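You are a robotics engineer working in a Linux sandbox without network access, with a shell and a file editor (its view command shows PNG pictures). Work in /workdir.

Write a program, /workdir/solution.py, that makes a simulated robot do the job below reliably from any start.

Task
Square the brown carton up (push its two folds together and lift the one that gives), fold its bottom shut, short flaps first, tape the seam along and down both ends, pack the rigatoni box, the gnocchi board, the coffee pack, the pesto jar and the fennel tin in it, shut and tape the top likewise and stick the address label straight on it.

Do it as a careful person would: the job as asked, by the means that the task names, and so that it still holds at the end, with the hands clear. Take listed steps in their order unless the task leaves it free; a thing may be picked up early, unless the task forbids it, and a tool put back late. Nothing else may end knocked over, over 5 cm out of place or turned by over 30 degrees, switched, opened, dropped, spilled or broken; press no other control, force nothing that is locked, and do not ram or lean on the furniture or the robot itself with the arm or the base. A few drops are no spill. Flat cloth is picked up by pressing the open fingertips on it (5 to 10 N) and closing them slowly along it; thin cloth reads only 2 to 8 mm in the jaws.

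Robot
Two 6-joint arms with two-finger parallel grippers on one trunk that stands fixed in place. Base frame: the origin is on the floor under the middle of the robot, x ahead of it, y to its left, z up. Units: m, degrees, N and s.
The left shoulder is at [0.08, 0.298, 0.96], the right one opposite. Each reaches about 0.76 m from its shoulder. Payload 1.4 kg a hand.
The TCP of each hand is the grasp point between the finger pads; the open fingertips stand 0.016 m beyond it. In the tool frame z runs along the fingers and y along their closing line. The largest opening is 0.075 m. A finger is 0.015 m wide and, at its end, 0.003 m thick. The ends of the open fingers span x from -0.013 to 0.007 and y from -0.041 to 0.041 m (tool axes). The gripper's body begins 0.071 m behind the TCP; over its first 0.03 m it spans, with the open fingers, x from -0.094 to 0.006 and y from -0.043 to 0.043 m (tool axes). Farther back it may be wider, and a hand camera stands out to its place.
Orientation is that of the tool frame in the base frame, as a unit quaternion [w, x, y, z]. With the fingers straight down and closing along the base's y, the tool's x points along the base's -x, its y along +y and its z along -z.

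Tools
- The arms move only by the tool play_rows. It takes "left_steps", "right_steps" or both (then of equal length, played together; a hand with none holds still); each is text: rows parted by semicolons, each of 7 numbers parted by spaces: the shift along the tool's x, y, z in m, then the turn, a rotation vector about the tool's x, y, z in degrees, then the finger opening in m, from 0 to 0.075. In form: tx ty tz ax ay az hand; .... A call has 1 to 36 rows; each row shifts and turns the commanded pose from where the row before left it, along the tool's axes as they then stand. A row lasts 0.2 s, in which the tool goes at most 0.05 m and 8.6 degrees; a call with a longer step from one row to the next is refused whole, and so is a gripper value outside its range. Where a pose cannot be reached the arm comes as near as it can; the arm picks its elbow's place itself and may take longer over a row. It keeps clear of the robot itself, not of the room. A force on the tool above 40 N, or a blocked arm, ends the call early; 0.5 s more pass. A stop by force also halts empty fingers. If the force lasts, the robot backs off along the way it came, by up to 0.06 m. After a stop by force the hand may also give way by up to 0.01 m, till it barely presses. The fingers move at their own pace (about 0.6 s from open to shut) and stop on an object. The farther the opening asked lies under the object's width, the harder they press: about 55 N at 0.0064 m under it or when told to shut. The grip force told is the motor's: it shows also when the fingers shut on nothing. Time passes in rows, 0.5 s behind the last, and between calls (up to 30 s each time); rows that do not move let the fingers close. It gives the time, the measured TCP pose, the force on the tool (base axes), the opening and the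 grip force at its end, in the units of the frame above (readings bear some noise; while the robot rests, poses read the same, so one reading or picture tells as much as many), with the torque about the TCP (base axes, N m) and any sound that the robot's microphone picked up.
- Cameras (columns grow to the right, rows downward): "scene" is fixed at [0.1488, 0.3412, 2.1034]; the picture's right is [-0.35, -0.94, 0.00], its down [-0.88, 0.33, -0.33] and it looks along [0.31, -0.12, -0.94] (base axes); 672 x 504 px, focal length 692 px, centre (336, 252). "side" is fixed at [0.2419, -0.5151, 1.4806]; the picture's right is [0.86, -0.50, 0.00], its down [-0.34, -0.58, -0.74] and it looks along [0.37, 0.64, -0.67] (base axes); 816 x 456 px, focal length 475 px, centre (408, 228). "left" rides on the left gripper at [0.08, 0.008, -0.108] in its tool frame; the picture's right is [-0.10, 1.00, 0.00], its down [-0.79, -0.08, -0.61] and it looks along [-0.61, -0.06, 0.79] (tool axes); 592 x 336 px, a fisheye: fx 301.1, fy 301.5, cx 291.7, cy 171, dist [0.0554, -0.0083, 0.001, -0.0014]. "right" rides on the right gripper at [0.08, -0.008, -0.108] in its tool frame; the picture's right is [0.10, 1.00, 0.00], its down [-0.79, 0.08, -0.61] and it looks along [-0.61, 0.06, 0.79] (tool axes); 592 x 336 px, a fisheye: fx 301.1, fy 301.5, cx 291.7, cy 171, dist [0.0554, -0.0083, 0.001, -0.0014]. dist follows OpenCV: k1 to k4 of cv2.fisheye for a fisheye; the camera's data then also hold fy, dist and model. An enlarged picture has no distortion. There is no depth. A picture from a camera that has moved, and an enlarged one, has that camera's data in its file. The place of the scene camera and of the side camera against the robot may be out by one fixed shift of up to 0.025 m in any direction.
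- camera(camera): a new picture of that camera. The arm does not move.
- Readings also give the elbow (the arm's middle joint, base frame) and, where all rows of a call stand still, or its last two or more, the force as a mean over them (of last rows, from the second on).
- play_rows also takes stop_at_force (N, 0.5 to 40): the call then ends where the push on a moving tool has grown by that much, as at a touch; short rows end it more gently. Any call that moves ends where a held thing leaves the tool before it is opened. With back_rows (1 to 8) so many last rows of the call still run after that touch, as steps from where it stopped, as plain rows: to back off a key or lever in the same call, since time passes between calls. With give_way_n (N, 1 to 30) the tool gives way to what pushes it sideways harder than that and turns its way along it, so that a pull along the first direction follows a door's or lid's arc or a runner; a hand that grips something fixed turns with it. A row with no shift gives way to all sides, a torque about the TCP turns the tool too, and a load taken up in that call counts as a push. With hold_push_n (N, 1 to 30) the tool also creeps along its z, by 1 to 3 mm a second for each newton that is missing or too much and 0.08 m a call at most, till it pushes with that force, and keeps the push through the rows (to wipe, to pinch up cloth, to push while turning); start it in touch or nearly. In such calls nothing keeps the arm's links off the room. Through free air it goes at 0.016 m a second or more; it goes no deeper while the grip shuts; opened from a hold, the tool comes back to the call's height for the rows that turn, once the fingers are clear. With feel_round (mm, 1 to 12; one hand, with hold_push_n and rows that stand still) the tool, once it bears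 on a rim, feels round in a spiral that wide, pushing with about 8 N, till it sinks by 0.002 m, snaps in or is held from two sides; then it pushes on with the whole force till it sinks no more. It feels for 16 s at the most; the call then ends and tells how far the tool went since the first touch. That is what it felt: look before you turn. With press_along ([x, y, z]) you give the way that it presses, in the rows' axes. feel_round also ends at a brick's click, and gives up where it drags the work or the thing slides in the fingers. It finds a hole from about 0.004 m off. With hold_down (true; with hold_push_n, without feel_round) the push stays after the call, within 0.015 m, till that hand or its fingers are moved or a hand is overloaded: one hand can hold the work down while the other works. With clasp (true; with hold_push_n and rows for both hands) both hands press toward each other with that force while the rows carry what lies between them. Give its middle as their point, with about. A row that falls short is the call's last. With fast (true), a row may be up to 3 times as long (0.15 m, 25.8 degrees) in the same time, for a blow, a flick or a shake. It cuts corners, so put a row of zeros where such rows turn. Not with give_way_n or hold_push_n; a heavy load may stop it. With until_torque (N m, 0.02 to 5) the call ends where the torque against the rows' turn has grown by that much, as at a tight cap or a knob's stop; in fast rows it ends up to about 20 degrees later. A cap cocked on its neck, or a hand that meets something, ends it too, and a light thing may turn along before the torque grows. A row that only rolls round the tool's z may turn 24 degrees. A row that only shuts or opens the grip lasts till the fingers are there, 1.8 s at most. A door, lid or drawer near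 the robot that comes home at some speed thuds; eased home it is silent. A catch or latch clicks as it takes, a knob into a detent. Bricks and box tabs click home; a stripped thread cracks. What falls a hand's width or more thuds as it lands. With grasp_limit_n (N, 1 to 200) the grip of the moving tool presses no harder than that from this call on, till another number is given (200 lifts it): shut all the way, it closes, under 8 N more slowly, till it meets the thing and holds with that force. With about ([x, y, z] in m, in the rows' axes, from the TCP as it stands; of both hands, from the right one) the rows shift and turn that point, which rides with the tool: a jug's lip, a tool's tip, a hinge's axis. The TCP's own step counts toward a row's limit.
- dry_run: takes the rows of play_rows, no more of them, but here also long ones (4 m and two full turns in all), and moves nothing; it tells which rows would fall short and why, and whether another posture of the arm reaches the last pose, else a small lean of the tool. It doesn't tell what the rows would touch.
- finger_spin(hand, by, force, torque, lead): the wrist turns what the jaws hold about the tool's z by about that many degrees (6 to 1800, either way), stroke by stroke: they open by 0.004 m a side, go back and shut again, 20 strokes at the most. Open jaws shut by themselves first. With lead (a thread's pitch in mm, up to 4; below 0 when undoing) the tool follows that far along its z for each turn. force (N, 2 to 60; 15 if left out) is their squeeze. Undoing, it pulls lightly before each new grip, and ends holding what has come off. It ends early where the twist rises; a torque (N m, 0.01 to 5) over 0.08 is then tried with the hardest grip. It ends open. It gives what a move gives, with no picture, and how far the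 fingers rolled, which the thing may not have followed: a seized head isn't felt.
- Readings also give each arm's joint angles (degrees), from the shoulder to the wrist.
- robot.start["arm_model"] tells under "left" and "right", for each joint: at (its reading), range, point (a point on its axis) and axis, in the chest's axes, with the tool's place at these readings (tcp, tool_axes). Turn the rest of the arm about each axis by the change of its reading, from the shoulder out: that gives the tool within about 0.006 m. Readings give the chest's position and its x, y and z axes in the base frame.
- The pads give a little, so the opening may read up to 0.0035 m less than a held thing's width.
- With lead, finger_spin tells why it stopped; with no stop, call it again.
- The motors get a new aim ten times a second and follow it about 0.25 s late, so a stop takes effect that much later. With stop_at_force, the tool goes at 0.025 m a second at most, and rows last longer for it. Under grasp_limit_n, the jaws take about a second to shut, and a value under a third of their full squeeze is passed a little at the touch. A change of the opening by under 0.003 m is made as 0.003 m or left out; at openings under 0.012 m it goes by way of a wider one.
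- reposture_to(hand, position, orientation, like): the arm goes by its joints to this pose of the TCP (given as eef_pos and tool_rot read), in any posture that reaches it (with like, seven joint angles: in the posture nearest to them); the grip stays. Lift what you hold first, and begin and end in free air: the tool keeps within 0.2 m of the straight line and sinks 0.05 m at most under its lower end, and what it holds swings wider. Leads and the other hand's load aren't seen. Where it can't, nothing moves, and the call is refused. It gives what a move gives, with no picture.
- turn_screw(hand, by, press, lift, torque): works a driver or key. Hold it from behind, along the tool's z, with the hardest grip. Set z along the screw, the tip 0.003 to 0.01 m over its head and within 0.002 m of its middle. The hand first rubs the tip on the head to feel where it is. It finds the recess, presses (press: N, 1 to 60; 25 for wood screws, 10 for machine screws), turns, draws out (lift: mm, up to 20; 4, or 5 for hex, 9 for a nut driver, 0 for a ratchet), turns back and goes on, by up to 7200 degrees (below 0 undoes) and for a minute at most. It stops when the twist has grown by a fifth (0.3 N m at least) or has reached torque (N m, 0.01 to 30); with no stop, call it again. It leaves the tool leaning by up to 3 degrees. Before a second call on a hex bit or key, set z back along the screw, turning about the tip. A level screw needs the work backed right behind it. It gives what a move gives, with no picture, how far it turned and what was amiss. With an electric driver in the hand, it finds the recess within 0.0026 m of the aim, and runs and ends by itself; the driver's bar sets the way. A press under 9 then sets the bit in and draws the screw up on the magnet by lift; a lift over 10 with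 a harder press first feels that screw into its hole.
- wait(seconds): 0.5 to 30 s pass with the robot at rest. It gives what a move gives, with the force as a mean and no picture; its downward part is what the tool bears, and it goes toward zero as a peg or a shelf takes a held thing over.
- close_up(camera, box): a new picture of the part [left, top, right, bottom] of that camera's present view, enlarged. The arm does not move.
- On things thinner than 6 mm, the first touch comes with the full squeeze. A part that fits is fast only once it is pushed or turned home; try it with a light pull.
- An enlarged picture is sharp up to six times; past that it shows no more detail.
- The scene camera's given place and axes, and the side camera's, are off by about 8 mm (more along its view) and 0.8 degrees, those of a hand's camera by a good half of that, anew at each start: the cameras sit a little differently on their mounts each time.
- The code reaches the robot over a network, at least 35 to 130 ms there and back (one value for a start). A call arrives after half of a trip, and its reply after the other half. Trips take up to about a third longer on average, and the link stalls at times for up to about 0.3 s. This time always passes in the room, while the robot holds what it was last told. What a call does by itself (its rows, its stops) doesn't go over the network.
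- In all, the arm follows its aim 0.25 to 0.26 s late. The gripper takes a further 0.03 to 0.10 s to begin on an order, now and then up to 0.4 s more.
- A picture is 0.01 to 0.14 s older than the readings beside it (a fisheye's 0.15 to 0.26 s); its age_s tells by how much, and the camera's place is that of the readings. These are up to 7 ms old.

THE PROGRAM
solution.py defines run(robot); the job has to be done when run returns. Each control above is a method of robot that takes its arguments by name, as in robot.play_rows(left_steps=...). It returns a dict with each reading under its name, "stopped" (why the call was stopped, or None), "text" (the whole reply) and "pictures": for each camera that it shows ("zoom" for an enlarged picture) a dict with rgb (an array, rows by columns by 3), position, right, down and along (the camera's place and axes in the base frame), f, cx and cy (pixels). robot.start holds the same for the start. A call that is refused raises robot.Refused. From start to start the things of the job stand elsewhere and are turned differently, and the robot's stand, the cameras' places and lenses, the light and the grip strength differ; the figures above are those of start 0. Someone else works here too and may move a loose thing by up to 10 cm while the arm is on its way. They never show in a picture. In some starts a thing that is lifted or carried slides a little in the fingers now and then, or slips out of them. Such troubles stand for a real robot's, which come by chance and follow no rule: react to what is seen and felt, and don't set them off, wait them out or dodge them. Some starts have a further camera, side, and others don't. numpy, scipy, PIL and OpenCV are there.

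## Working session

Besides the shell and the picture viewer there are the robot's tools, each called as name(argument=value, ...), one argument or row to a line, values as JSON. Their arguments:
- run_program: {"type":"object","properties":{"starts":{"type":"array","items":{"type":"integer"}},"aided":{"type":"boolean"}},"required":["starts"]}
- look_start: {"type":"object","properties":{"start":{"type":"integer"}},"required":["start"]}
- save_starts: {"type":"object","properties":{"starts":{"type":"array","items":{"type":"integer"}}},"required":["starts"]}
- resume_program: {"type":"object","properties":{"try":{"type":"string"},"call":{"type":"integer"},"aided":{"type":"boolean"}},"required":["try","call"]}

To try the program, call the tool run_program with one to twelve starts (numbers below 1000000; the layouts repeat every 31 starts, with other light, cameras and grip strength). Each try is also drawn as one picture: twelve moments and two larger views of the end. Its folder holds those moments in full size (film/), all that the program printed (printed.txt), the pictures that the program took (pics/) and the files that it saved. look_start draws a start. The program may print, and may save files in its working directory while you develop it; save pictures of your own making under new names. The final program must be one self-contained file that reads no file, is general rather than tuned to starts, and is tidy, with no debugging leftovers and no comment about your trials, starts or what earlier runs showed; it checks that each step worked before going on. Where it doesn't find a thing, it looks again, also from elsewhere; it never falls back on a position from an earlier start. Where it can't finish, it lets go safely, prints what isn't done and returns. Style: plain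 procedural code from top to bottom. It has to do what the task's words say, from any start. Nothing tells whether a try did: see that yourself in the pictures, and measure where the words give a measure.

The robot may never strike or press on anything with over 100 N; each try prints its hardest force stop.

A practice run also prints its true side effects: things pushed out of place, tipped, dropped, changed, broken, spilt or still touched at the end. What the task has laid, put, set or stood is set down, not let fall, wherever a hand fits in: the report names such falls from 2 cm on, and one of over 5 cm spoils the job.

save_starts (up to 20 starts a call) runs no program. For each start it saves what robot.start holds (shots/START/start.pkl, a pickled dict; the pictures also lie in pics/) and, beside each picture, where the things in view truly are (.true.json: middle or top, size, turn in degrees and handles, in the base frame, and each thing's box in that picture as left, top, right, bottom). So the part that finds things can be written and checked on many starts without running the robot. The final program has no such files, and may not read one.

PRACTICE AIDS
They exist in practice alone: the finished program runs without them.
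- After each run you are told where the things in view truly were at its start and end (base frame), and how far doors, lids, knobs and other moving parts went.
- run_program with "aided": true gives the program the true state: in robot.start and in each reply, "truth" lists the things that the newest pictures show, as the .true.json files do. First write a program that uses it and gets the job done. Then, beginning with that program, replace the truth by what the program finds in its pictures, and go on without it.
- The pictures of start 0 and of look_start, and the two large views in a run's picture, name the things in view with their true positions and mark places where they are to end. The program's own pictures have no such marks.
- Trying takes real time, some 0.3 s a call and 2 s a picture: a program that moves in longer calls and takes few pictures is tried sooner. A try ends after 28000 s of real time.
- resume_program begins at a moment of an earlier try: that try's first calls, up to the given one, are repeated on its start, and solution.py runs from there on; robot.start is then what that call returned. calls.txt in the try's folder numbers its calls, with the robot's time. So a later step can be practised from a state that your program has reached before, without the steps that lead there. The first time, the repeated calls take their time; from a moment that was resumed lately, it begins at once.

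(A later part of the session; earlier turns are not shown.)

```bash
cd /workdir; cat job.py
```

```text
OTHER = {"left": "right", "right": "left"}
INNER_FINGER = TIP + 0.039 * Y
WHOLE_TABLE = (0.48, 0.12), (0.29, 0.43)


def need(result, what):
    if not result:
        raise Unfinished(what)
    return result


def doubt(place, name):
    """Breaks a move off for a new look, unless such a look has just shown the thing at this same place."""
    if np.linalg.norm(place - S.doubted) > 0.005:
        S.doubted = place
        raise Stopped("the %s is not where it was seen" % name)


def both(pairs):
    return {h: [pair[h] for pair in pairs] for h in SIDE}


def set_down(hand, way):
    """Lowers what the hand holds to just under the waypoint, or till it is felt to stand: it may have slid in the fingers."""
    for up in (0.012, -0.0025):
        if S.last[hand + "_ft_force"][2] < 14 or pose(hand)[0][2] < S.cmd[hand].p[2] + 0.005:
            play({hand: [raised(way, up)]}, step=0.008, rest=1)


def put_back(hand):
    """Sets what the hand holds down where it was taken."""
    source, here = S.sources[hand], Way(*pose(hand), 0)
    if np.linalg.norm((source.p - here.p)[:2]) > 0.03:
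        high = 1.0 if hand == "right" else 0.85
        play({hand: [raised(here, max(0.08, high - here.p[2]))]}, step=0.015)
        play({hand: swing_path(hand, raised(source, high - source.p[2]))}, step=0.02, swing=5)
    play({hand: [raised(source, 0.028)]}, step=0.02)
    set_down(hand, source)


def back_off():
    """Puts back what the hands hold, opens them and draws them back and up."""
    call("wait", seconds=1)
    for hand in SIDE:
        with suppress(Stopped):
            if hand in S.sources and width(hand) > 0.015:
                put_back(hand)
        unload(hand)
        way = Way(*pose(hand), max(S.cmd[hand].grip, min(0.075, width(hand) + 0.015)))
        with suppress(Stopped):
            if np.linalg.norm(way.p - arm_points(hand, REST)[4]) > 0.1:
                play({hand: [S.cmd[hand]._replace(grip=way.grip)]}, rest=2)
                paths = [[drawn_back(way, 0.6 * by), raised(drawn_back(way, by), max(0.02, 0.96 - way.p[2]))] for by in (0.07, 0.03, 0)]
                for path in sorted(paths, key=lambda path: strain([{hand: way} for way in path]) // 8):
                    with suppress(Stopped):
                        play({hand: path}, step=0.015)
                        break


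def unload(hand):
    S.point[hand], S.load[hand] = TIP, (0.0, ZERO)
    S.sources.pop(hand, None)


def tried(action, *args):
    """Runs an action; if a move of it is stopped, the hands back off."""
    try:
        action(*args)
        return True
    except Stopped as why:
        print("Stopped:", why)
        back_off()
        return False


def study_postures(hand, box, count=10):
    """Varied postures of one arm from which its camera sees most of the flat carton's outline."""
    random, s, middle = np.random.default_rng(4), SIDE[hand], middle_of(box)
    corners = middle + footprint((0.28, 0.41), heading(box.F))
    rim = np.array([np.linspace(a, b, 10) for a, b in zip(corners, np.roll(corners, 1, 0))])
    lens, R0, postures = S.robot.start["pictures"][hand], S.first[hand][1], []
    for _ in range(20000):
        p = middle + vec(random.uniform(-0.15, 0.1), s * random.uniform(-0.05, 0.28), random.uniform(0.15, 0.3))
        R = (rz(bearing(p - vec(0.06, 0.3 * s, 0))) @ ry(-random.uniform(-15, 45)) @ rx(random.uniform(-45, 45))
             @ DOWN @ rz(random.uniform(-100, 100)))
        q, spare = solve_arm(hand, p, R)
        eye = p + R @ CAMERA
        if spare < 6 or not 0.26 < p[0] < 0.56 or eye[2] < 0.93 or eye[0] < 0.2 or max(p[1], eye[1]) > 0.34:
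            continue
        u, v = (project(shifted(lens, eye, R @ R0.T), rim) - (lens["cx"], 0)).T
        seen = (np.abs(u) < 285) & (v > 5) & ((v < 140) | (v < 280) & ((np.abs(u) > v - 60) | (np.abs(u) < 60)))
        if (seen.sum(0) >= 3).sum() >= 3 and seen.sum() >= 22:
            postures.append(q)
        if len(postures) == count:
            break
    order = [REST]
    while postures:
        order.append(postures.pop(np.argmin([np.abs(q - order[-1]).max() for q in postures])))
    return order[1:]


def study_carton():
    """Finds the flat carton and learns from many views of it how far the arms and cameras are from their readings."""
    play({h: joint_path(h, REST) for h in SIDE}, step=0.04, rest=1)
    for _ in range(3):
        S.overview = snap("scene")
        box = find_flat_carton(S.overview)
        if not box:
            continue
        pics, high = [snap("scene", middle_of(box))], vec(0, -10, -15, 0, 0, 0)
        for hand in SIDE:
            postures = need(study_postures(hand, box), "the flat carton is out of the hands' sight")
            play({hand: joint_path(hand, (REST + postures[0]) / 2 + high)}, step=0.045, swing=8)
            for q in postures:
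                play({hand: joint_path(hand, q)}, step=0.045, swing=8, rest=2)
                pics.append(snap(hand))
            play({hand: joint_path(hand, (REST + q) / 2 + high, REST)}, step=0.045, swing=8)
        box, support = calibrate(pics, box)
        S.cmd = {h: Way(*true_pose(h, *S.sent[h], S.errors[h]), 0.075) for h in SIDE}
        again = fit_carton([snap("scene", middle_of(box))], box)
        if min(support.values()) > 0.45 and again.support > 0.55 and np.linalg.norm(again.box.c - box.c) < 0.004:
            return box
    raise Unfinished("the flat carton was not found")


def hub_of(handle):
    return handle._replace(p=handle.p + rz(handle.yaw) @ vec(0.128, 0.024, 0))


def find_gun(close):
    """Finds the tape gun's hub and yaw; with close, or where the scene camera doesn't show it, by the right hand's camera."""
    near = S.gun or Find(vec(S.edge + 0.25, -0.45, TABLE + 0.05), 10, 0)
    pic = snap("scene")
    for shift in ((0, 0), (0, 0), (-0.03, -0.08), (-0.03, 0.08), (0.08, 0), (-0.08, 0), None):
        hub = find_hub(pic, near.p, 0.2)
        handle = find_handle(pic, hub.p)
        whole = handle.score > 1.1 and np.linalg.norm(hub_of(handle).p - hub.p) < 0.025
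        log('gun %.2f %.2f %.0f' % (hub.score, handle.score, 1000 * np.linalg.norm(hub_of(handle).p - hub.p)))
        if hub.score > 0.8:
            near = Find(hub.p, handle.yaw if whole else near.yaw, 0)
        if hub.score > 0.8 and whole and not close:
            return hub_of(handle)
        if shift:
            target = near.p + rz(near.yaw) @ vec(-0.07, -0.012, 0) + vec(shift[0], shift[1] - 0.02, 0)
            pic, close = look_at("right", target, 0.32, (-80, 100), S.around), False
    raise Unfinished("the tape gun was not found")


def on_table(P):
    """Where goods may lie: within the left arm's reach."""
    return np.hypot(P[..., 0] - 0.06, P[..., 1] - 0.3) < 0.77


def widen_bounds():
    """Where goods lie there is table, so the wall beside them and the leaflet behind them are farther off."""
    for name, at in S.goods.items():
        far = (at.p + footprint(S.shapes[name].size, at.yaw)).max(0)[:2] + 0.035
        S.bounds = np.maximum(S.bounds, far * (at.p[1] < 0.25, 1))


def last_seen(name):
    return [at.p for other, at in S.goods.items() if other == name]


def note_good(name, found, shape):
    S.goods[name], S.shapes[name] = found, shape
    log(versus(name, found, 1), 'toppled' * (shape is not GOODS[name])) if versus(name, found, 1) else None
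    widen_bounds()


def table_picture(earlier=None):
    """A picture from the scene camera in which the arms are blacked out, or filled in from an earlier one."""
    pic = snap("scene")
    for hand in SIDE:
        points, radii = arm_balls(hand, Way(*pose(hand), width(hand)))
        upper_arm = np.linspace(points[-1], vec(0.07, 0.3 * SIDE[hand], 0.96), 6)
        for point, radius in zip([*points, *upper_arm], [*radii, *[0.04] * 6]):
            size = (radius + 0.012) * pic["f"] / np.linalg.norm(point - pic["position"])
            cv2.circle(pic["rgb"], project(pic, point).astype(int).tolist(), int(size), (0, 0, 0), -1)
    if earlier:
        hidden = pic["rgb"].max(2) == 0
        pic["rgb"][hidden] = earlier["rgb"][hidden]
    return pic


def free_places(name, gap, blocks=()):
    """A test for places on the table that are so far from all else."""
    blocks = [*S.around, *loose_blocks(name), *blocks]
    return lambda P: on_table(P) & (gaps(P * vec(1, 1, 0) + TABLE * Z, blocks) > gap) & (P[..., 0] > S.edge + gap - 0.02)


def spot_good(pic, name):
    """Notes where the picture shows one of the goods on the table, by its colour and outline."""
    for near, half in [(p, 0.12) for p in last_seen(name)] + [WHOLE_TABLE]:
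        found = find_good(pic, GOODS[name], near, half, allowed=free_places(name, 0.005))
        if found.score > 1.3:
            note_good(name, found, GOODS[name])
            return True
    return False


def spot_goods(names):
    """Looks for these goods with the scene camera, if need be also with the left arm aside. Gives its picture and those not seen."""
    go_to_rest()
    pic = table_picture()
    unseen = [name for name in names if not spot_good(pic, name)]
    if unseen:
        get_to({"left": Way(*arm_points("left", ASIDE)[4:], 0.075)}, rest=1)
        pic = table_picture(pic)
    return pic, [name for name in unseen if not spot_good(pic, name)]


def faint_match(pic, name, handled, near, half):
    """The best place and shape for one whose colour may be lost in glare. One that was handled may have toppled."""
    shapes = [GOODS[name], GOODS[name]._replace(colour=unlike_table)] + ([TOPPLED[name]] if handled and name in TOPPLED else [])
    beyond = [*room_blocks()[2:], block((S.bounds[0] + 0.58, 0), 0, 1, 3, 1)]
    finds = [find_good(pic, shape, near, half, allowed=free_places(name, 0.02, beyond if k else ())) for k, shape in enumerate(shapes)]
    best = np.argmax([found.score for found in finds])
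    return finds[best], shapes[best] if best == 2 else GOODS[name]


def seek_good(pic, name, handled):
    """Looks for one that the picture doesn't show well: with the left hand's camera, and past the arm's new place."""
    if not handled and any(faint_match(pic, name, handled, p, 0.008)[0].score > 0.9 for p in last_seen(name)):
        return True
    hint = faint_match(pic, name, handled, *WHOLE_TABLE)[0]
    log('seek', name[:3], '%.2f' % hint.score)
    for target in last_seen(name) + [hint.p] * (hint.score > 0.75) + [vec(x, y, TABLE) for x, y in ((0.34, 0.34), (0.53, 0.33), (0.45, 0.12))]:
        for _ in range(2):
            close, far = look_at("left", target, 0.36, (-60, -30, 0), S.around), table_picture(pic)
            if spot_good(close, name) or spot_good(far, name):
                return True
            found, shape = faint_match(close, name, handled, target, 0.16)
            aimed, target = np.linalg.norm((found.p - target)[:2]) < 0.05, found.p
            backing = max(faint_match(view, name, handled, target, 0.01)[0].score for view in (pic, far))
            log('faint %.2f %.2f' % (found.score, backing), aimed)
            if aimed and (found.score > 1.25 or min(found.score, backing) > 0.95):
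                note_good(name, found, shape)
                return True
            if aimed or found.score < 0.7:
                break
    return False


def survey_goods(box):
    """Notes where the goods lie round the flat carton."""
    S.around = [block(middle_of(box), heading(box.F), 0.28, 0.41, 0.8)]
    pic, unseen = spot_goods(reversed(GOODS))
    for name in unseen:
        seek_good(pic, name, False)
    go_to_rest()


def survey(box):
    """Notes where the table ends and where the other things lie."""
    pic = snap("scene")
    S.edge = min(near_table_edge(pic), middle_of(box)[0] - 0.09)
    S.bounds[0] = max(S.edge + 0.38, middle_of(box)[0] + 0.15)
    found = find_label(pic, (0.65, -0.3), (0.22, 0.22), LABEL_LEVEL)
    S.label = found if found.score > 1.2 else None
    survey_goods(box)
    S.gun = S.gun_home = find_gun(False)
    S.gun_grasp, S.roller = GUN_GRASP, -GUN_GRASP.T @ HANDLE


def at_left_fold(base, angle, newtons, off=0.0, up=0.0):
    """The shut left fingers on the table against the lower fold. The base is the middle of the wall that lies there."""
    down = min(newtons, ramp(angle, [10, 30, 45], [8, 2, 0]))
    return tip(on(base, 0, 0.127 + off, up + ramp(angle, [35, 60], [0.001, 0.006])),
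               base.F @ rx(-ramp(angle, [65, 95], [17, 32])) @ DOWN, 0, base.F @ vec(0, -newtons, -down))


def toward_left_fold(base, angle):
    return base.F @ unit(vec(0, 0.24 + 0.17 * cos(angle), -0.17 * sin(angle)))


def at_right_fold(base, gap, angle, newtons, lift=0.005, off=0.0, down=0.0):
    """One right fingertip in the crease of the fold that rises. While that lies flat, the other one reaches the table."""
    R = base.F @ ry(-min(12, angle / 5)) @ rx(25) @ DOWN
    fold = on(base, 0, -0.121 - 0.173 * cos(angle) - off, (gap + 0.006) * sin(25) + 0.173 * (sin(angle) - sin(2)) + lift)
    return tip(fold - (gap / 2 + 0.003) * R @ Y, R, gap, newtons * toward_left_fold(base, angle) - down * Z)


def round_right_fold(base, angle, newtons=0.0, down=0.0, off=0.0, back=0.0):
    """The open right fingers with the risen fold between their tips. Past square, the left one rests on top."""
    R, depth = base.F @ ry(-10) @ rx(30) @ DOWN, ramp(angle, [85, 97], [0.022, 0.032])
    finger = on(base, 0, -0.125 - 0.17 * cos(angle) + depth * cos(max(angle, 60)) / sin(max(angle, 60)) - off, 0.008 + 0.17 * sin(angle) - depth)
    return tip(finger + R @ vec(0, 0.0325, -back), R, 0.065, newtons * toward_left_fold(base, angle) - down * Z)


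def base_of(box):
    F = rz(heading(box.F))
    return Box(middle_of(box) * vec(1, 1, 0) + TABLE * Z + 0.085 * cos(box.angle) * F @ Y, F)


def lying_on(base, angles):
    return [lying(on(base, 0, -0.085 * cos(angle), 0), heading(base.F), angle) for angle in angles]


def at_folds(box, along, off=0.0, up=0.0, newtons=0.0):
    """Both hands with shut fingers on the table, against the folds of the flat carton."""
    F, middle = rz(heading(box.F)), vec(*middle_of(box)[:2], TABLE + 0.004 + up)
    return {h: tip(middle + F @ vec(along, s * (0.209 + off), 0), F @ ry(-25) @ DOWN, 0, newtons * F @ vec(0, -s, -0.5))
            for h, s in SIDE.items()}


def slide_flat(box, shift, along):
    goal = moved(box, shift)
    travel(at_folds(box, along, 0.01, 0.12))
    play(both([at_folds(box, along, 0.01, 0.005)]), step=0.02)
    play(both([at_folds(box, along, 0.008), at_folds(box, along, 0, 0, 4)]), step=0.006, rest=1)
    play(both([at_folds(moved(box, t * shift), along, 0, 0, 4) for t in np.linspace(0.2, 1, 5)]), step=0.012, swing=4, rest=1)
    peek('slid')
    play(both([at_folds(goal, along, 0.005, up) for up in (0, 0.12)]), step=0.02)


def cramped(box):
    """What hinders the hands at the folds of the flat carton, and what room it lacks among the other things and on the table."""
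    base, corners, blocks = base_of(box), middle_of(box) + footprint((0.28, 0.41), heading(box.F)), loose_blocks()
    hands = {"left": at_left_fold(base, 2, 0, 0.004), "right": at_right_fold(base, 0.0145, 2, 0, 0, 0.008)}
< truncated lines 323-725 >
...yaw in (gun.yaw, held)) > -5:
            return True
    return False


def on_hub(hub, up=0.0, newtons=0.0):
    return tip(hub + (0.008 + up) * Z, tool(bearing(hub - vec(0.06, -0.3, 0)), 35), 0, -newtons * Z)


def drag_gun():
    """Drags a gun that has fallen too far off to its own place, with the shut fingertips on its hub."""
    start, end = S.gun.p, S.gun_home.p + (rz(S.gun_home.yaw) - rz(S.gun.yaw)) @ (HANDLE - HUB) / 2
    travel({"right": on_hub(start, 0.12)})
    play({"right": [on_hub(start, 0.02)]})
    play({"right": [on_hub(start), on_hub(start, 0, 12), on_hub(end, 0, 12), on_hub(end)]}, step=0.012)
    peek('dragged', c=end)
    play({"right": [on_hub(end, 0.15)]})


def fetch_gun(anyhow=False):
    """Swings the handle round to where the wrist can take it, grips it and lifts the gun. With anyhow, any grasp will do."""
    gun = S.gun if anyhow else find_gun(True)
    if np.linalg.norm(gun.p - S.gun.p) > 0.03 and not S.gun_taken:
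        S.gun_home = gun
    S.gun, S.gun_grasp = gun, GUN_GRASP
    if anyhow and not reaches_gun(gun, [GUN_GRASP] + OTHER_GUN_GRASPS):
        return drag_gun()
    yaw, held = gun.yaw, yaw_in_reach(gun)
    travel({"right": at_handle(gun, yaw, held - 3, 0.14, 0.07)}, rest=1)
    seen = hub_of(find_handle(snap("right"), gun.p))
    log('handle %.2f' % seen.score, ((seen.p - gun.p) @ rz(yaw) * 1000)[:2].round(0), wrap(seen.yaw - yaw), held - yaw)
    if S.gun_grasp is GUN_GRASP and (seen.score < 0.9 or np.linalg.norm(seen.p - gun.p) > 0.014):
        doubt(gun.p, "tape gun")
    S.gun_taken = True
    creep = 0.00065 * np.clip(held - yaw - 17, -17, 17) * X
    play({"right": [at_handle(gun, yaw, held - 3, up, shift=creep) for up in (0.05, 0)]}, rest=1)
    play({"right": [at_handle(gun, turned, held, 0, grip, shift=creep)
                    for turned, grip in (((yaw + held) / 2, 0.05), (held, 0.035), (held, 0))]}, step=0.008, rest=4, grasp_limit_n=200)
    if not 0.018 < width("right") < 0.027:
        raise Stopped("the gun's handle is not in the jaws")
    S.point["right"] = S.roller = -S.gun_grasp.T @ (HANDLE + DROOP)
    S.sources["right"] = S.cmd["right"]
    S.load["right"] = (4.8, S.point["right"] + S.gun_grasp.T @ GUN_MASS)
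    play({"right": [at_handle(gun, held, held, 0.05, shift=creep)]}, step=0.012)
    play({"right": [at_handle(gun, held, held, 0.24)]})


def lay_gun_down():
    """Sets the gun down at its own place and pushes its handle back round with the loose jaws."""
    def way(yaw, up=0.0, grip=None, aside=0.0):
        return at_handle(S.gun_home, yaw, held, up, grip, GUN_PIVOT, aside * Y)

    yaw, held = S.gun_home.yaw, yaw_in_reach(S.gun_home, GUN_PIVOT)
    slack = ramp(held - yaw, [0, 8], [0, 0.018])
    play({"right": swing_path("right", way(held, 0.24)) + [way(held, 0.04)]}, step=0.02, swing=5)
    play({"right": [way(held)]}, step=0.008, rest=1)
    unload("right")
    S.gun = S.gun_home
    play({"right": [way(held, 0, 0.03), way((yaw + held) / 2, 0, 0.04), way(yaw, 0, 0.05, slack), way(yaw, 0, 0.07)]}, step=0.008, rest=1)
    play({"right": [way(yaw, 0.05), way(yaw, 0.22)]})


def return_gun():
    """Puts the gun back till it is seen to lie where it lay."""
    with suppress(Unfinished):
        for tries in range(5):
            if "right" in S.sources:
                tried(lay_gun_down)
            go_to_rest()
            S.gun = find_gun(False)
            log('back', ((S.gun.p - S.gun_home.p) * 1000)[:2].round(0), wrap(S.gun.yaw - S.gun_home.yaw))
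            if np.linalg.norm(S.gun.p - S.gun_home.p) < 0.035 and abs(wrap(S.gun.yaw - S.gun_home.yaw)) < 22:
                S.gun_taken = False
                return
            if tries < 4:
                tried(fetch_gun, True)
    print("Not done: the tape gun does not lie as it lay.")


def gun_way(box, along, up, slope, forward=0.0, down=0.0):
    """The roller's middle over the seam, with the handle raised by slope from the way that the tape is laid."""
    nose = box.F @ vec(0, -cos(slope), -sin(slope))
    axle = -box.F @ X
    R = np.column_stack([nose, np.cross(axle, nose), axle]) @ GUN_GRASP
    return Way(on(box, 0, along, up) - R @ S.roller, R, None, box.F @ vec(0, forward, -down))


def across_seam(box, up, grip, newtons=0.0, backing=0.0):
    return tip(on(box, 0, 0.085, up), box.F @ tool(-90, 40), grip, box.F @ vec(0, -backing, -newtons))


def beside_seam(box, up, newtons=0.0, forward=0.0):
    return tip(on(box, 0.064, 0, up), tool(-95, 65), 0, box.F @ vec(0, forward, -newtons))


def roller_along(box):
    return ((contact("right") - box.c) @ box.F)[1]


def hold_flaps(box):
    travel({"left": across_seam(box, 0.1, 0.07)})
    if box.upper == SHUT:
        play({"left": [across_seam(box, 0.025, 0.045)]})
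        play({"left": [across_seam(box, 0.003, 0.045, newtons) for newtons in (0, 18)]}, step=0.004, rest=2)
    else:
        play({"left": [across_seam(box, 0.06, 0.07)]})
        play({"left": [across_seam(box, 0.04, 0.07), across_seam(box, 0.02, 0.06, 10), across_seam(box, 0.003, 0.045, 20)]}, step=0.01, rest=2)


def taping(box):
    return [{"left": across_seam(box, 0.003, 0.045)}, {"left": beside_seam(box, 0.004)}] + [
        {"right": gun_way(box, *at)} for at in ((-0.155, 0.02, 95), (-0.155, -0.062, 103), (0.14, 0.012, 42), (0.14, -0.055, 42))]


def press_firmer():
    S.firmer = min(S.firmer + 2.5, 5)


def fresh_sounds():
    heard, S.heard = S.heard, ""
    return heard


def give_strip_up(why):
    play({"right": [raised(Way(*pose("right")), 0.07)]}, step=0.015)
    raise Stopped(why)


def check_strip():
    """Gives the strip up if, since the last check, the tape was heard to snap or was not heard to unroll."""
    heard = fresh_sounds()
    if "snap" in heard or "rip" not in heard:
        give_strip_up("the tape does not run along the seam")


def sight_roller(box):
    """Holds the roller beyond the seam's right end and notes where it truly is, since the gun may have slid in the jaws."""
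    play({"right": swing_path("right", gun_way(box, -END - 0.02, TOP + 0.04, 90))}, step=0.03, swing=6)
    for height in (0.018, 0.032, 0.008):
        play({"right": [gun_way(box, -END - 0.02, TOP + height + up, slope) for up, slope in ((0.02, 90), (0, 98))]}, step=0.015, rest=2)
        across, along, up = (contact("right") - box.c) @ box.F
        beside, gap, score = find_roller(box, along - 0.012)
        off = vec(beside + 0.002 - across, 0, gap - 0.005 + TOP - up)
        log('sight %.2f' % score, (off[::2] * 1000).round(0))
        if score > 0.55:
            S.point["right"] = S.roller = S.roller + pose("right")[1].T @ box.F @ off
            if np.linalg.norm(off) < 0.012:
                return


def roll_on_wall(box):
    """Rolls up the right wall to just under its rim. If no tape is heard to unroll, the gun may have slid in the jaws: tries to either side."""
    low = -0.048 if S.packed else -0.056
    for aside in (0.012, 0.012, -0.036, 0):
        S.heard, newtons = "", 10 + S.firmer
        play({"right": [gun_way(box, -END - 0.02, low, 103)]}, step=0.015)
        play({"right": [gun_way(box, -END, low, 103, push) for push in (0, newtons)],
              "left": [S.cmd["left"], across_seam(box, 0.003, 0.045, 20, newtons - 4)]}, step=0.008, rest=1)
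        S.into = box.F @ Y
        for up in np.linspace(low + 0.008, -0.014, 3):
            if not -0.015 < roller_along(box) + END < 0.035:
                raise Stopped("the roller does not meet the wall")
            guide("right", [gun_way(box, roller_along(box), up, 103, newtons)], step=0.008)
        log('edge %.0f' % (1000 * (roller_along(box) + END)), *['MUTE'] * ("rip" not in S.heard))
        if "rip" in fresh_sounds():
            return
        play({"right": [gun_way(box, -END + off, -0.014, 103) for off in (0, -0.02)], "left": [across_seam(box, 0.003, 0.045, 20)]}, step=0.012)
        S.point["right"] = S.roller = S.roller - aside * GUN_GRASP.T @ Z
    press_firmer()
    raise Stopped("the tape does not take on the wall")


def roll_along(box, places):
    """Rolls along the seam; the places are how far along and at what slope."""
    guide("right", [gun_way(box, along, TOP, slope, 0, 11 + 0.6 * S.firmer) for along, slope in places], step=0.012, swing=5)


def roll_up(box):
    """Rolls the tape up the right wall and over its rim, and notes how high the roller truly is. Gives how far the carton slid."""
    sight_roller(box)
    roll_on_wall(box)
    peek('wall')
    slid = np.clip(roller_along(box) + END - 0.008, -0.01, 0.02)
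    climb = ((-0.004, 101, 5), (0.004, 99, 3), (0.012, 98, 2), (0.024, 96, 1))
    play({"right": [gun_way(box, slid + 0.004 - END, *at) for at in climb]}, step=0.006)
    log('up', ((contact("right") - on(box, 0, slid - END, 0)) @ box.F * 1000).round(0))
    along = slid + 0.028 - END
    for _ in range(3):
        guide("right", [gun_way(box, along, 0.024, 96)], step=0.008)
        log('on', ((contact("right") - on(box, 0, slid - END, 0)) @ box.F * 1000).round(0))
        if roller_along(box) > along - 0.01:
            break
        S.point["right"] = S.roller = S.roller + 0.01 * GUN_GRASP.T @ X
        play({"right": [gun_way(box, slid - END, 0.024, 96, 1)]}, step=0.006)
    else:
        give_strip_up("the roller does not get over the rim")
    play({"right": [gun_way(box, along, TOP, 98, 1, 8)], "left": [across_seam(box, 0.003, 0.045, 20)]}, step=0.008)
    roll_along(box, [(along + by, 98) for by in (0.008, 0.028)])
    check_strip()
    sunk = np.clip(on(box, 0, 0, TOP)[2] - contact("right")[2], -0.014, 0.014)
    log('sunk %.0f' % (1000 * sunk))
    S.point["right"] = S.roller = S.roller - sunk * GUN_GRASP.T @ X
    return slid


def roll_to_rim(box):
    """Rolls on with the handle sinking, and nearer to the left rim if no tape is heard to unroll on the last stretch."""
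    roll_along(box, ((0.04, 85), (0.063, 70), (0.085, 55)))
    check_strip()
    roll_along(box, ((0.103, 44), (0.111, 42)))
    for along in (0.116, 0.121):
        if "rip" not in S.heard:
            log('further', along)
            roll_along(box, [(along, 42)])


def roll_down(box):
    """Takes the roller over the left rim and rolls the tape down that wall. Gives whether the strip stayed whole."""
    play({"right": [gun_way(box, 0.113, TOP + 0.001, 42, 1)]}, step=0.006)
    for off in (0.008, 0.016, 0.024):
        play({"right": [gun_way(box, END + off, TOP - 0.002, 42, 1), gun_way(box, END + off, -0.013, 42, 0, 1)]}, step=0.006, rest=1)
        log('over', ((contact("right") - on(box, 0, END, 0)) @ box.F * 1000).round(0))
        if contact("right")[2] < box.c[2] - 0.004:
            break
    peek('over')
    newtons = 7 + 0.5 * S.firmer
    play({"left": [beside_seam(box, 0.004, 22, newtons / 2)],
          "right": [gun_way(box, END - 0.006, -0.015, 42, 0, 1), gun_way(box, END, -0.017, 42, -newtons, 1)]}, step=0.007, rest=1)
    log('far wall', ((contact("right") - on(box, 0, END, 0)) @ box.F * 1000).round(0))
    S.into = -box.F @ Y
    wall = roller_along(box)
    guide("right", [gun_way(box, wall, up, 42, -newtons) for up in (-0.026, -0.04)], step=0.008)
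    whole = "snap" not in fresh_sounds()
    guide("right", [gun_way(box, wall, -0.054, 42, -newtons)], step=0.008)
    peek('down')
    return whole


def lay_tape(box):
    """Rolls the tape up the right wall, along the seam and down the left wall, and cuts it."""
    hold_flaps(box)
    box = box._replace(c=on(box, 0, roll_up(box), 0))
    roll_along(box, [(along, 98) for along in (-0.054, -0.031, -0.008, 0.015)])
    check_strip()
    peek('half')
    play({"left": [across_seam(box, 0.003, 0.045), across_seam(box, 0.04, 0.045), drawn_back(across_seam(box, 0.05, 0), 0.06),
                   beside_seam(box, 0.08)._replace(p=beside_seam(box, 0.08).p + 0.18 * Y)]}, step=0.025)
    roll_to_rim(box)
    log('end', ((contact("right") - on(box, 0, 0.111, TOP)) @ box.F * 1000).round(0))
    peek('top')
    play({"left": [beside_seam(box, 0.04), beside_seam(box, 0.012)]})
    play({"left": [beside_seam(box, 0.004), beside_seam(box, 0.004, 22)]}, step=0.01)
    whole = roll_down(box)
    cut_tape(box)
    if not whole:
        raise Stopped("the tape has snapped at the rim")


def cut_tape(box):
    """Tips the gun till its blade is heard to go through the tape, and takes both hands off the carton."""
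    wall = roller_along(box)
    for off, up, slope, push in ((0.002, -0.056, 52, 4), (0.004, -0.058, 58, 2), (0.008, -0.06, 64, 0), (0.014, -0.062, 70, 0),
                                 (0.035, -0.07, 70, 0), (0.06, -0.075, 70, 0)):
        play({"right": [gun_way(box, wall + off, up, slope, -push)]}, step=0.006, swing=4, rest=1)
        if "snap" in S.heard:
            break
    else:
        raise Stopped("the tape is not cut")
    log('cut', slope, '%.0f' % (1000 * (wall - END)))
    play({"right": [gun_way(box, wall + max(off, 0.04), up + 0.01, 42), gun_way(box, wall + 0.05, 0.05, 50)]}, step=0.015)
    play({"left": [beside_seam(box, 0.004), beside_seam(box, 0.05), raised(drawn_back(beside_seam(box, 0.05), 0.15), 0.05)]})
    play({"right": [gun_way(box, 0.05, 0.1, 70)]})


def is_taped(box):
    """Whether tape is seen all along the seam and well down both ends."""
    watch(box)
    ends = [tape_marks(snap(h), box, [(s * (HALF_LONG + 0.002), -down) for down in (0.012, 0.02, 0.028, 0.036)])
            for h, s in SIDE.items()]
    go_to_rest()
    top = tape_marks(snap("scene", middle_of(box), 0.25), box, [(along, CARD) for along in np.linspace(-0.11, 0.11, 12)])
    log('marks', *[(100 * m).round().astype(int) for m in (np.sort(top)[:3], *ends)])
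    return np.sort(top)[1] > 0.032 and np.min(ends) > 0.05


def tape_seam(box, next_spot):
    """Tapes the upper seam, puts the gun back, brings the carton to where it is needed next and looks at the tape."""
    strips = 0
    for left in range(7, 0, -1):
        box = bring_carton(box, free_spot(standing((0.42, -0.12), 50, box.upper, box.lower), lambda at: taping(at) + holding(at), (0, 4)))
        need(not S.gun_taken or reaches_gun(S.gun, [GUN_GRASP]), "the tape gun has fallen out of reach")
        mark('turn%d' % bool(S.packed))
        laid = tried(fetch_gun) and tried(lay_tape, box)
        if S.gun_taken:
            return_gun()
        box = locate(box._replace(upper=SHUT), box._replace(upper=SPRUNG)).box
        if box.upper == SHUT and (laid or left == 1):
            box, strips = bring_carton(box, next_spot()), strips + 1
            if is_taped(box):
                return box
            if strips == 3 or left == 1:
                print("Not sure: the tape holds, but it is not seen all along the seam and down both ends.")
                return box
        if laid:
            press_firmer()
    raise Unfinished("the tape does not hold the flaps")


def tape_bottom(box):
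    return tape_seam(box, tipping_spot)


def tape_top(box):
    return tape_seam(box, labelling_spot)
```

```bash
cd /workdir; sed -n 320,730p job.py
```

```text
    """What hinders the hands at the folds of the flat carton, and what room it lacks among the other things and on the table."""
    base, corners, blocks = base_of(box), middle_of(box) + footprint((0.28, 0.41), heading(box.F)), loose_blocks()
    hands = {"left": at_left_fold(base, 2, 0, 0.004), "right": at_right_fold(base, 0.0145, 2, 0, 0, 0.008)}
    lacks = [0.002 - gaps(np.linspace(corners, np.roll(corners, 1, 0), 12), blocks).min(), S.edge + 0.09 - middle_of(box)[0],
             0.19 - corners[:, 0].min(), *(-leeway(hand, way, blocks) for hand, way in hands.items())]
    return strain([hands], blocks) + 2500 * np.maximum(0, lacks).sum()


def make_room(box, bother):
    """Slides the flat carton to where both hands get at its folds better, if that is worth the bother."""
    def extra(shift):
        return cramped(moved(box, shift)) + strain([at_folds(at, along, 0.01) for at in (box, moved(box, shift))], loose_blocks())

    along = min((0, -0.05, 0.05, -0.1, 0.1), key=lambda along: strain([at_folds(box, along, 0.01)], loose_blocks()) // 2)
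    shifts = [vec(x, y, -part * heading(box.F)) for x in np.arange(-0.1, 0.05, 0.02) for y in np.arange(-0.08, 0.09, 0.02)
              for part in (0, 0.5, 1)]
    cost, shift = cheapest([(bother + 200 * np.linalg.norm(shift * vec(1, 1, 0.002)), shift) for shift in shifts], extra)
    log('room %.0f %.0f' % (cramped(box), cost), shift, along)
    if cramped(box) < cost:
        return box
    tried(slide_flat, box, shift, along)
    return locate(moved(box, shift), box).box


def feel_table(base):
    """Presses the left fingers down beside their fold till they bear on the table; gives the base as low as that takes."""
    for low in (0, 0.003, 0.006, 0.009):
        lowered = base._replace(c=on(base, 0, 0, -low))
        play({"left": [at_left_fold(lowered, 2, 0, 0.002)._replace(push=-8 * Z)]}, step=0.008)
        if contact("left")[2] > contact("left", S.cmd["left"])[2] - 0.0028:
            break
    log('low', low)
    return lowered


def break_creases(base, gap):
    """Pushes the two folds together and lifts the right one, till the walls have their first bend."""
    def move(lefts, rights, **options):
        play({"left": [at_left_fold(lowered, *at) for at in lefts], "right": [at_right_fold(base, gap, *at) for at in rights]}, **options)

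    travel({"left": at_left_fold(base, 2, 0, 0.004, 0.1), "right": at_right_fold(base, gap, 2, 0, 0.1, 0.008)})
    play({"left": [at_left_fold(base, 2, 0, 0.004, 0.004)], "right": [at_right_fold(base, gap, 2, 0, 0.004, 0.008)]}, step=0.02, rest=1)
    lowered = feel_table(base)
    play({"right": [at_right_fold(base, gap, 2, 0, 0, 0.006, 8)]}, step=0.008)
    move([(2, push) for push in (8, 14, 14, 20, 28)], [(2, 8, 0, 0, 8), (2, 14, 0, 0, 6), (2, 14, 0), (2, 20, 0.008), (4, 28, 0.008)], step=0.008, rest=1)
    arc = ((8, 28), (12, 24), (20, 19), (35, 15), (50, 11), (62, 9), (75, 8))
    move([(min(angle, 35), ramp(angle, [8, 20], [1, 0.8]) * push) for angle, push in arc], arc, step=0.012, rest=4)
    peek('eighty')
    if np.linalg.norm(contact("right") - contact("right", S.cmd["right"])) < 0.03:
        move([(35, 5), (35, 3), (35, 1), (30, 0, 0.008, 0.014)], [(60, 5), (45, 3), (30, 1), (20, 0, 0.005, 0.012)], step=0.02)
    else:
        move([(35, 10)] * 3 + [(30, 0, 0.008, 0.014)], [(35, 10), (15, 10), (2, 10), (2, 0, 0.005, 0.012)], step=0.02)
    play({h: [raised(S.cmd[h], 0.13)] for h in SIDE})


def roomy_base(base, start):
    """Where the carton should slide to while its walls are swung, so that both arms have room."""
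    def cost(slid):
        backing = at_left_fold(slid, 95, 0)
        return (strain([{"left": backing, "right": round_right_fold(slid, 138)}])
                + 500 * max(0, 0.04 - leeway("left", backing, loose_blocks())) + 40 * abs(slid.c[1] + 0.04))

    return min((base._replace(c=on(base, 0, -by, 0)) for by in np.arange(0, 0.01 + 0.15 * max(0, cos(start)), 0.01)), key=cost)


def swing_walls(base, start, end):
    """Swings the walls well past square, so that they spring back to about square, while the base slides to the end."""
    travel({"left": at_left_fold(base, start, 0, 0.03, 0.15), "right": raised(round_right_fold(base, start, 0, 0, 0.018, 0.05), 0.06, 0.065)})
    play({"left": [at_left_fold(base, start, 0, 0.012, 0.02), at_left_fold(base, start, 0, 0.004)],
          "right": [round_right_fold(base, start, 0, 0, 0.018, back) for back in (0.05, 0)]}, step=0.02)
    peek('cage')
    arc = [(base._replace(c=base.c + ramp(t, [0.3, 0.8], [0, 1]) * (end.c - base.c)), ramp(t, [0, 1], [start, 92]), ramp(t, [0, 0.7], [2, 8]))
           for t in np.linspace(0, 1, 11)]
    play({"left": [at_left_fold(*at) for at in arc], "right": [round_right_fold(*at) for at in arc]}, step=0.012, rest=1)
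    peek('ninety')
    base = end
    play({"left": [at_left_fold(base, 100, 4)], "right": [round_right_fold(base, 100, 6, 7)]}, step=0.008, rest=1)
    peek('hundred')
    last = S.cmd["left"]
    play({"left": [Way(drawn_back(last, by).p + 0.5 * by * base.F @ Y, last.R) for by in (0.01, 0.06, 0.15)],
          "right": [round_right_fold(base, angle, 3, 11) for angle in (102, 106, 112)]}, step=0.015)
    play({"right": [round_right_fold(base, angle, 1, ramp(angle, [112, 135], [12, 8])) for angle in (118, 126, 132, 139)]}, step=0.012, rest=1)
    peek('over')
    call("wait", seconds=5)
    play({"right": [round_right_fold(base, angle, 0, ramp(angle, [95, 130], [0, 5])) for angle in range(130, 79, -10)]
          + [round_right_fold(base, 80, 0, 0, 0.015, back) for back in (0, 0.07)]}, step=0.02)


def square_up(box):
    gaps_to_try = iter((0.0145, 0.0125, 0.017, 0.0145))
    for tries in range(7):
        if box.angle < 10:
            if tries:
                survey_goods(box)
            box = make_room(box, 5 if tries else 22)
        base = base_of(box)
        if box.angle < 10:
            tried(break_creases, base, need(next(gaps_to_try, 0), "the folds do not give"))
            fit = locate(*lying_on(base, (20, 2, 35)))
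        else:
            end = roomy_base(base, box.angle)
            tried(swing_walls, base, box.angle, end)
            fit = locate(*lying_on(end, (88, 65, 45)), box)
        box = lying(middle_of(fit.box), heading(fit.box.F), max(2.0, fit.shape[0]))
        if 72 < box.angle < 108:
            return lying(middle_of(box), heading(box.F))
    raise Unfinished("the walls do not stay square")


def clasping(middle, yaw, pitches, half, newtons=0.0):
    """Both hands, with shut fingers against the short walls. The pitch is one for both, or one for each."""
    F = rz(yaw)
    return {h: tip(middle + F @ vec(0, s * half, 0), F @ ry(-pitch) @ rx(-s * 30) @ DOWN, 0, -s * newtons * F @ Y)
            for (h, s), pitch in zip(SIDE.items(), np.broadcast_to(pitches, 2))}


def easy_pitches(places, half, liked=35):
    """The pitch for each hand that suits it best at all these places, which are a middle and a yaw each."""
    return [cheapest([(0.05 * abs(pitch - liked), pitch) for pitch in range(10, 61, 10)],
                     lambda pitch: strain([{h: clasping(p, yaw, pitch, half)[h]} for p, yaw in places], loose_blocks()))[1] for h in SIDE]


def over_clasp(point, yaw):
    return clasping(point + 0.1 * Z, yaw, easy_pitches([(point + 0.1 * Z, yaw)], 0.17), 0.17)


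def clasp(point, yaw, pitches, newtons):
    travel(over_clasp(point, yaw))
    play(both([clasping(point, yaw, pitches, 0.145)]))
    play(both([clasping(point, yaw, pitches, 0.124), clasping(point, yaw, pitches, 0.124, newtons)]), step=0.007, rest=2)


def unclasp(point, yaw, pitches):
    play(both([clasping(point, yaw, pitches, 0.124), clasping(point, yaw, pitches, 0.15)]), step=0.012)
    play(both([over_clasp(point, yaw)]))


def shift_carton(box, goal):
    """Takes the carton between both hands to another place and turns it. Once it is packed, it slides there."""
    a, b = (middle_of(at) + 0.015 * Z for at in (box, goal))
    yaws, (newtons, lift) = (heading(box.F), heading(goal.F)), (11, 0) if S.packed else (7, 0.015)
    pitches = easy_pitches(list(zip((a, b), yaws)), 0.14)
    clasp(a, yaws[0], pitches, newtons)
    play(both([clasping(a + t * (b - a) + lift * Z, ramp(t, [0, 1], yaws), pitches, 0.124, newtons) for t in np.linspace(0, 1, 8)]),
         step=0.012, swing=5)
    play(both([clasping(b - 0.002 * Z, yaws[1], pitches, 0.124, newtons)]), step=0.006, rest=1)
    peek('shifted')
    unclasp(b, yaws[1], pitches)


def holding(box):
    place = middle_of(box) + 0.015 * Z, heading(box.F)
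    return [clasping(*place, easy_pitches([place], 0.14), 0.14)]


def bring_carton(box, goal):
    """Shifts the carton till it is seen at the goal."""
    for _ in range(3):
        if np.linalg.norm(box.c - goal.c) < 0.02 and abs(heading(box.F) - heading(goal.F)) < 5:
            break
        box = locate(*[goal] if tried(shift_carton, box, goal) else [box, goal]).box
    return box


Hold = namedtuple("Hold", "across up pitches")
OPEN_HOLD = Hold(0, 0.03 - WALL / 2, (62, 55, 30, 3, 3))
RIM_HOLD, WALL_HOLD = Hold(0, -0.01, (45, 40, 20, 0, 17)), Hold(-0.055, -0.066, (45, 40, 20, 0, 17))


def tipping(box, hold):
    return [clasping(on(box, hold.across, 0, hold.up), heading(box.F), hold.pitches[0], 0.14)]


def tip_over(box, goal, hold):
    """Lifts the carton by its short walls at the hold, so that it swings a quarter forward, and sets it down."""
    a, b = (on(at, hold.across, 0, hold.up) for at in (box, goal))
    yaws, last = (heading(box.F), heading(goal.F)), hold.pitches[-1]
    clasp(a, yaws[0], hold.pitches[0], 7)
    peek('clasp')
    high = max(a[2], b[2]) + 0.058
    path = zip((0, 0.6, 1, 1), (min(high, a[2] + 0.06), high, high - 0.012, high - 0.023), hold.pitches[1:])
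    play(both([clasping(vec(*(a + t * (b - a))[:2], z), ramp(t, [0, 1], yaws), pitch, 0.124, 7) for t, z, pitch in path]),
         step=0.015, swing=5, rest=2)
    peek('hang')
    play(both([clasping(b, yaws[1], last, 0.124, 7)]), step=0.008, rest=2)
    unclasp(b, yaws[1], last)


def lying_spot(lower, hold):
    return free_spot(lying((0.44, -0.07), 0, lower=lower), lambda at: tipping(at, hold))


def tipping_spot():
    return free_spot(standing((0.45, -0.08), 0, SHUT), lambda at: tipping(at, WALL_HOLD) + holding(at))


def stand_up(box, goal, hold):
    """Stands the lying carton on its far end and gives what is seen of it then."""
    if strain(tipping(box, hold), loose_blocks()) > 4:
        box = bring_carton(box, lying_spot(box.lower, hold))
    tried(tip_over, box, goal, hold)
    sheared = [goal._replace(angle=angle) for angle in (68, 112) if box.lower == OPEN]
    return locate(goal, lying(on(goal, 0.03, 0, 0), heading(goal.F), lower=box.lower), box, *sheared)


def stand_on_flaps(box):
    """Stands the squared carton on its top flaps, with its bottom up. If it has sheared, the hands square it again."""
    goal = free_spot(standing((0.42, -0.04), 0), folding, (0, -10, 10), inset=0.12)
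    for _ in range(3):
        support, box, (angle, *_) = stand_up(box, goal, OPEN_HOLD)
        box = box._replace(angle=90)
        if not is_lying(box):
            if abs(angle - 90) > 12 or support < 0.6:
                tried(shift_carton, box, goal)
                box = locate(goal, box).box
            return box
    raise Unfinished("the carton does not stand")


def turn_upright(box):
    """Turns the carton onto its taped bottom, a quarter turn at a time."""
    for _ in range(5):
        if is_lying(box):
            box = stand_up(box, packing_spot(), RIM_HOLD).box
        else:
            if strain(tipping(box, WALL_HOLD), loose_blocks()) > 4:
                box = bring_carton(box, tipping_spot())
            goal = lying_spot(SHUT, RIM_HOLD)
            tried(tip_over, box, Box(on(goal, 0, 0, -WALL), goal.F @ ry(180)), WALL_HOLD)
            box = locate(goal, standing(on(goal, 0, 0, -0.02), heading(goal.F), lower=SHUT), box).box
        if box.lower == SHUT and not is_lying(box):
            return bring_carton(box, packing_spot())
    raise Unfinished("the carton does not get onto its bottom")


def on_short_flap(box, hand, angle, newtons=0.0, off=0.0):
    """The open fingers on the outside of a short flap, pushing square to it."""
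    s, radius = SIDE[hand], ramp(angle, [30, 75], [0.06, 0.05])
    along, up = HALF_LONG - radius * sin(angle) + (0.007 + off) * cos(angle), radius * cos(angle) + 0.003 * sin(angle) - 0.0035
    return tip(on(box, 0, s * along, up), box.F @ tool(-90 * s, ramp(angle, [60, 120], [32, 20])), 0.06,
               newtons * box.F @ vec(0, -s * cos(angle), -sin(angle)))


def on_short_flaps(box, angle, newtons=0.0, off=0.0):
    return {h: on_short_flap(box, h, angle, newtons, off) for h in SIDE}


def astride(box, lean, gap, up, along=0.085, down=0.0):
    """Both hands astride the ends of the far long flap, with their inner fingertips over the short flaps."""
    L = box.F @ ry(-lean)
    return {h: tip(on(box, HALF_WIDE - 0.037 - 0.2 * max(up, 0), s * along, up) + (gap / 2 + 0.0015) * L @ X,
                   L @ tool(-90 * s, 60), gap, -down * Z) for h, s in SIDE.items()}


def on_long_flap(box, hand, angle, radius, along, off=0.0, push=ZERO):
    """The shut left fingers on the outside of the near flap, or the inner one of the open right fingers on the far flap.

    When that flap is flat, the outer finger stands behind the far wall."""
    s = SIDE[hand]
    across = HALF_WIDE - radius * sin(angle) + (0.006 + off) * cos(angle)
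    point = on(box, -s * across, along, radius * cos(angle) + (0.004 + off) * sin(angle))
    if hand == "left":
        return tip(point, box.F @ ry(-15) @ tool(-90, 45), 0, box.F @ push)
    R = box.F @ ry(-15) @ tool(90, 45, 42)
    return Way(point - R @ INNER_FINGER, R, 0.075, box.F @ push)


def inside_long_flaps(box, across, up, newtons=0.0):
    return {h: tip(on(box, -s * across, 0.02 * s, up), box.F @ ry(8 * s - 6) @ tool(-90 * s, 38), 0, -s * newtons * box.F @ X)
            for h, s in SIDE.items()}


def spread_long_flaps(box):
    """Bends the long flaps outward, so that the short ones can pass between them."""
    travel(inside_long_flaps(box, 0.055, 0.14))
    play(both([inside_long_flaps(box, 0.055, 0.066)]), step=0.02)
    play(both([inside_long_flaps(box, 0.078, 0.066), inside_long_flaps(box, 0.099, 0.064, 4)]), step=0.006, rest=5)
    peek('spread')
    play(both([inside_long_flaps(box, 0.06, up) for up in (0.066, 0.14)]), step=0.02)


def fold_short_flaps(box):
    """Bends both short flaps in at once, step by step as they give, and on past flat so that they lose their spring."""
    travel(on_short_flaps(box, 0, 0, 0.05))
    play(both([on_short_flaps(box, 0, 0, 0.015), on_short_flaps(box, 5, 3)]), step=0.015)
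    for steps in range(14):
        left, right = ((contact(h) - box.c) @ box.F for h in SIDE)
        angle = np.degrees(np.arctan2(HALF_LONG + 0.006 - (left[1] - right[1]) / 2, (left[2] + right[2]) / 2 + 0.001))
        push = np.mean([effort(h) @ unit(on_short_flap(box, h, angle, 1).push) for h in SIDE])
        if angle > 108 or steps > 3 and angle < 15:
            break
        play(both([on_short_flaps(box, min(angle + 14, 120), np.clip(push, 3, 14))]), step=0.008)
    if angle <= 108:
        raise Stopped("the short flaps do not go down")
    peek('bent')
    play(both([on_short_flaps(box, a, ramp(a, [60, 105], [0, 3])) for a in range(105, -1, -15)]), step=0.025)


def lean_far_flap(box):
    """Holds the short flaps down and bends the far flap over them, so that it keeps them down."""
    play(both([astride(box, 25, 0.075, 0.075, 0.18), astride(box, 15, 0.075, 0.05, 0.14)]))
    play(both([astride(box, 15, 0.075, 0.035, 0.105), astride(box, 15, 0.075, 0.018, 0.09, 3),
               astride(box, 15, 0.075, -0.006, down=9)]), step=0.01, rest=1)
    peek('in')
    play(both([astride(box, lean, gap, ramp(lean, [15, 72], [-0.006, 0.002]), down=9)
               for lean, gap in ((30, 0.07), (45, 0.06), (60, 0.045), (66, 0.033), (70, 0.022), (72, 0.0125))]),
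         step=0.006, swing=4, rest=2)
    peek('lean')
    call("wait", seconds=8)
    play(both([astride(box, 70, 0.025, 0.002, down=7), astride(box, 64, 0.045, 0.001, down=5),
               astride(box, 55, 0.075, 0.0, down=3), astride(box, 50, 0.075, 0.014)]), step=0.006, swing=4, rest=1)
    peek('open')
    play(both([astride(box, 50, 0.075, 0.018, 0.14), astride(box, 45, 0.075, 0.06, 0.2)]), step=0.02)
    peek('out')


def flap_way(box, hand, angle, newtons=0.0, off=0.0):
    push = newtons * vec(SIDE[hand] * cos(angle), 0, -sin(angle))
    along = ramp(angle, [30, 90], [-0.015, 0.015]) if hand == "left" else -0.005
    return on_long_flap(box, hand, angle, ramp(angle, [30, 80], [0.068, 0.052]), along, off, push)


def press_long_flap(box, hand, backing):
    """Bends a long flap flat, always pushing square to it, while the other hand holds the carton at its waypoint."""
    s, other = SIDE[hand], OTHER[hand]
    for _ in range(14):
        held = box._replace(c=on(box, ((contact(other) - contact(other, backing)) @ box.F)[0], 0, 0))
        across, _, up = (contact(hand) - held.c) @ box.F
        angle = np.degrees(np.arctan2(HALF_WIDE + s * across + 0.004, up - 0.004))
        normal = box.F @ vec(s * cos(angle + 5), 0, -sin(angle + 5))
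        push = np.clip(effort(hand) @ normal, 3, 14) * normal
        if angle > 83:
            break
        play({hand: [flap_way(held, hand, min(angle + 14, 90))._replace(push=push)],
              other: [backing._replace(push=backing.push - 0.8 * push * vec(1, 1, 0))]}, step=0.008)
    play({hand: [flap_way(box, hand, 90, 18)], other: [backing]}, step=0.01, rest=1)


def fold_long_flaps(box):
    """Presses the far flap flat while the left hand backs the carton, then the near flap."""
    S.point["right"] = INNER_FINGER
    play({"left": [on_long_flap(box, "left", 0, 0.06, 0.17, 0.03)] + [on_long_flap(box, "left", 0, 0.012, 0, off) for off in (0.025, 0.001)],
          "right": [on_long_flap(box, "right", 30, 0.08, -0.15, 0.035)] + [flap_way(box, "right", 30, 0, off) for off in (0.03, 0.005)]})
    press_long_flap(box, "right", S.cmd["left"])
    peek('far')
    backing = on_long_flap(box, "right", 90, 0.062, -0.005, 0, vec(0, 0, -18))
    play({"left": [on_long_flap(box, "left", 0, 0.012, 0, 0.015), flap_way(box, "left", 0, 0, 0.015), flap_way(box, "left", 0)],
          "right": [S.cmd["right"], backing]})
    press_long_flap(box, "left", backing)
    peek('near')
    call("wait", seconds=8)
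    play(both([{h: flap_way(box, h, *at) for h in SIDE} for at in ((88, 8), (72, 4), (55, 0), (45, 0, 0.015))]
              + [{h: on_long_flap(box, h, 45, 0.08, 0.17 * s, 0.04) for h, s in SIDE.items()}]), step=0.02)
    S.point["right"] = TIP
    peek('free')


def folding(box):
    return [astride(box, 15, 0.075, 0.035, 0.105), astride(box, 72, 0.0125, 0.002), {h: flap_way(box, h, 90) for h in SIDE},
            {"left": on_long_flap(box, "left", 0, 0.012, 0), "right": flap_way(box, "right", 30)}, on_short_flaps(box, 120)]


def fold_flaps(box):
    """Folds the upper flaps in, the short ones first. The long ones spring back part of the way."""
    spot, far = free_spot(standing((0.42, -0.04 - 0.02 * bool(S.packed)), 0, lower=box.lower), folding, (0, -10, 10)), 0
    for tries in range(4):
        box = bring_carton(box, spot._replace(upper=box.upper))
        if far <= 18 and (tries or S.packed):
            _, box, (_, *leans) = locate(box._replace(upper=(5, 5, 5, 5)))
            if tries or max(leans[:2]) > 2.5:
                tried(spread_long_flaps, box)
                box = locate(box).box
        if far > 18 or tried(fold_short_flaps, box) and tried(lean_far_flap, box):
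            tried(fold_long_flaps, box)
        _, box, (_, near, far, *_) = locate(*(box._replace(upper=upper) for upper in (SPRUNG, (5, 40, 88, 88), (5, 5, 25, 25))))
        if min(near, far) > 35:
            return box._replace(upper=SPRUNG)
    raise Unfinished("the flaps do not stay folded")


GUN_GRASP, GUN_PIVOT, DROOP = tool(180, -20), HANDLE + vec(0.14, 0.015, 0.003), 0.004 * Z
OTHER_GUN_GRASPS = [tool(180, tilt, roll) for tilt, roll in ((0, 0), (0, 180), (22, 0), (-25, 180), (12, 180))]
END, TOP = HALF_LONG + ROLLER, ROLLER + 0.0016


def at_handle(gun, yaw, hand_yaw, up=0.0, grip=None, pivot=HUB, shift=ZERO):
    """The right hand at the handle of the gun, as it lies when turned to that yaw about the pivot."""
    pivot_place = vec(*gun.p[:2], TABLE + 0.029 + up) + rz(gun.yaw) @ (pivot - HUB)
    return Way(pivot_place + rz(yaw) @ (HANDLE - pivot + shift), rz(hand_yaw) @ S.gun_grasp, grip)


def yaw_in_reach(gun, pivot=HUB):
    """The nearest yaw of the gun at which the wrist can take its handle and the hand keeps clear of the robot's stand."""
    for yaw in gun.yaw + np.arange(60):
        clear = yaw > gun.yaw + 35 or leeway("right", at_handle(gun, gun.yaw, yaw - 3, 0.03, 0.07), [STAND]) > 0.023
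        if clear and solve_arm("right", *at_handle(gun, yaw, yaw, pivot=pivot)[:2])[0][5] - S.errors["right"][5] < 113:
            break
    return yaw


def reaches_gun(gun, grasps):
    """Chooses the first of the grasps that is within reach."""
    for grasp in grasps:
        S.gun_grasp = grasp
        held = yaw_in_reach(gun)
        if min(to_spare("right", at_handle(gun, yaw, held)) for yaw in (gun.yaw, held)) > -5:
            return True
    return False


def on_hub(hub, up=0.0, newtons=0.0):
```

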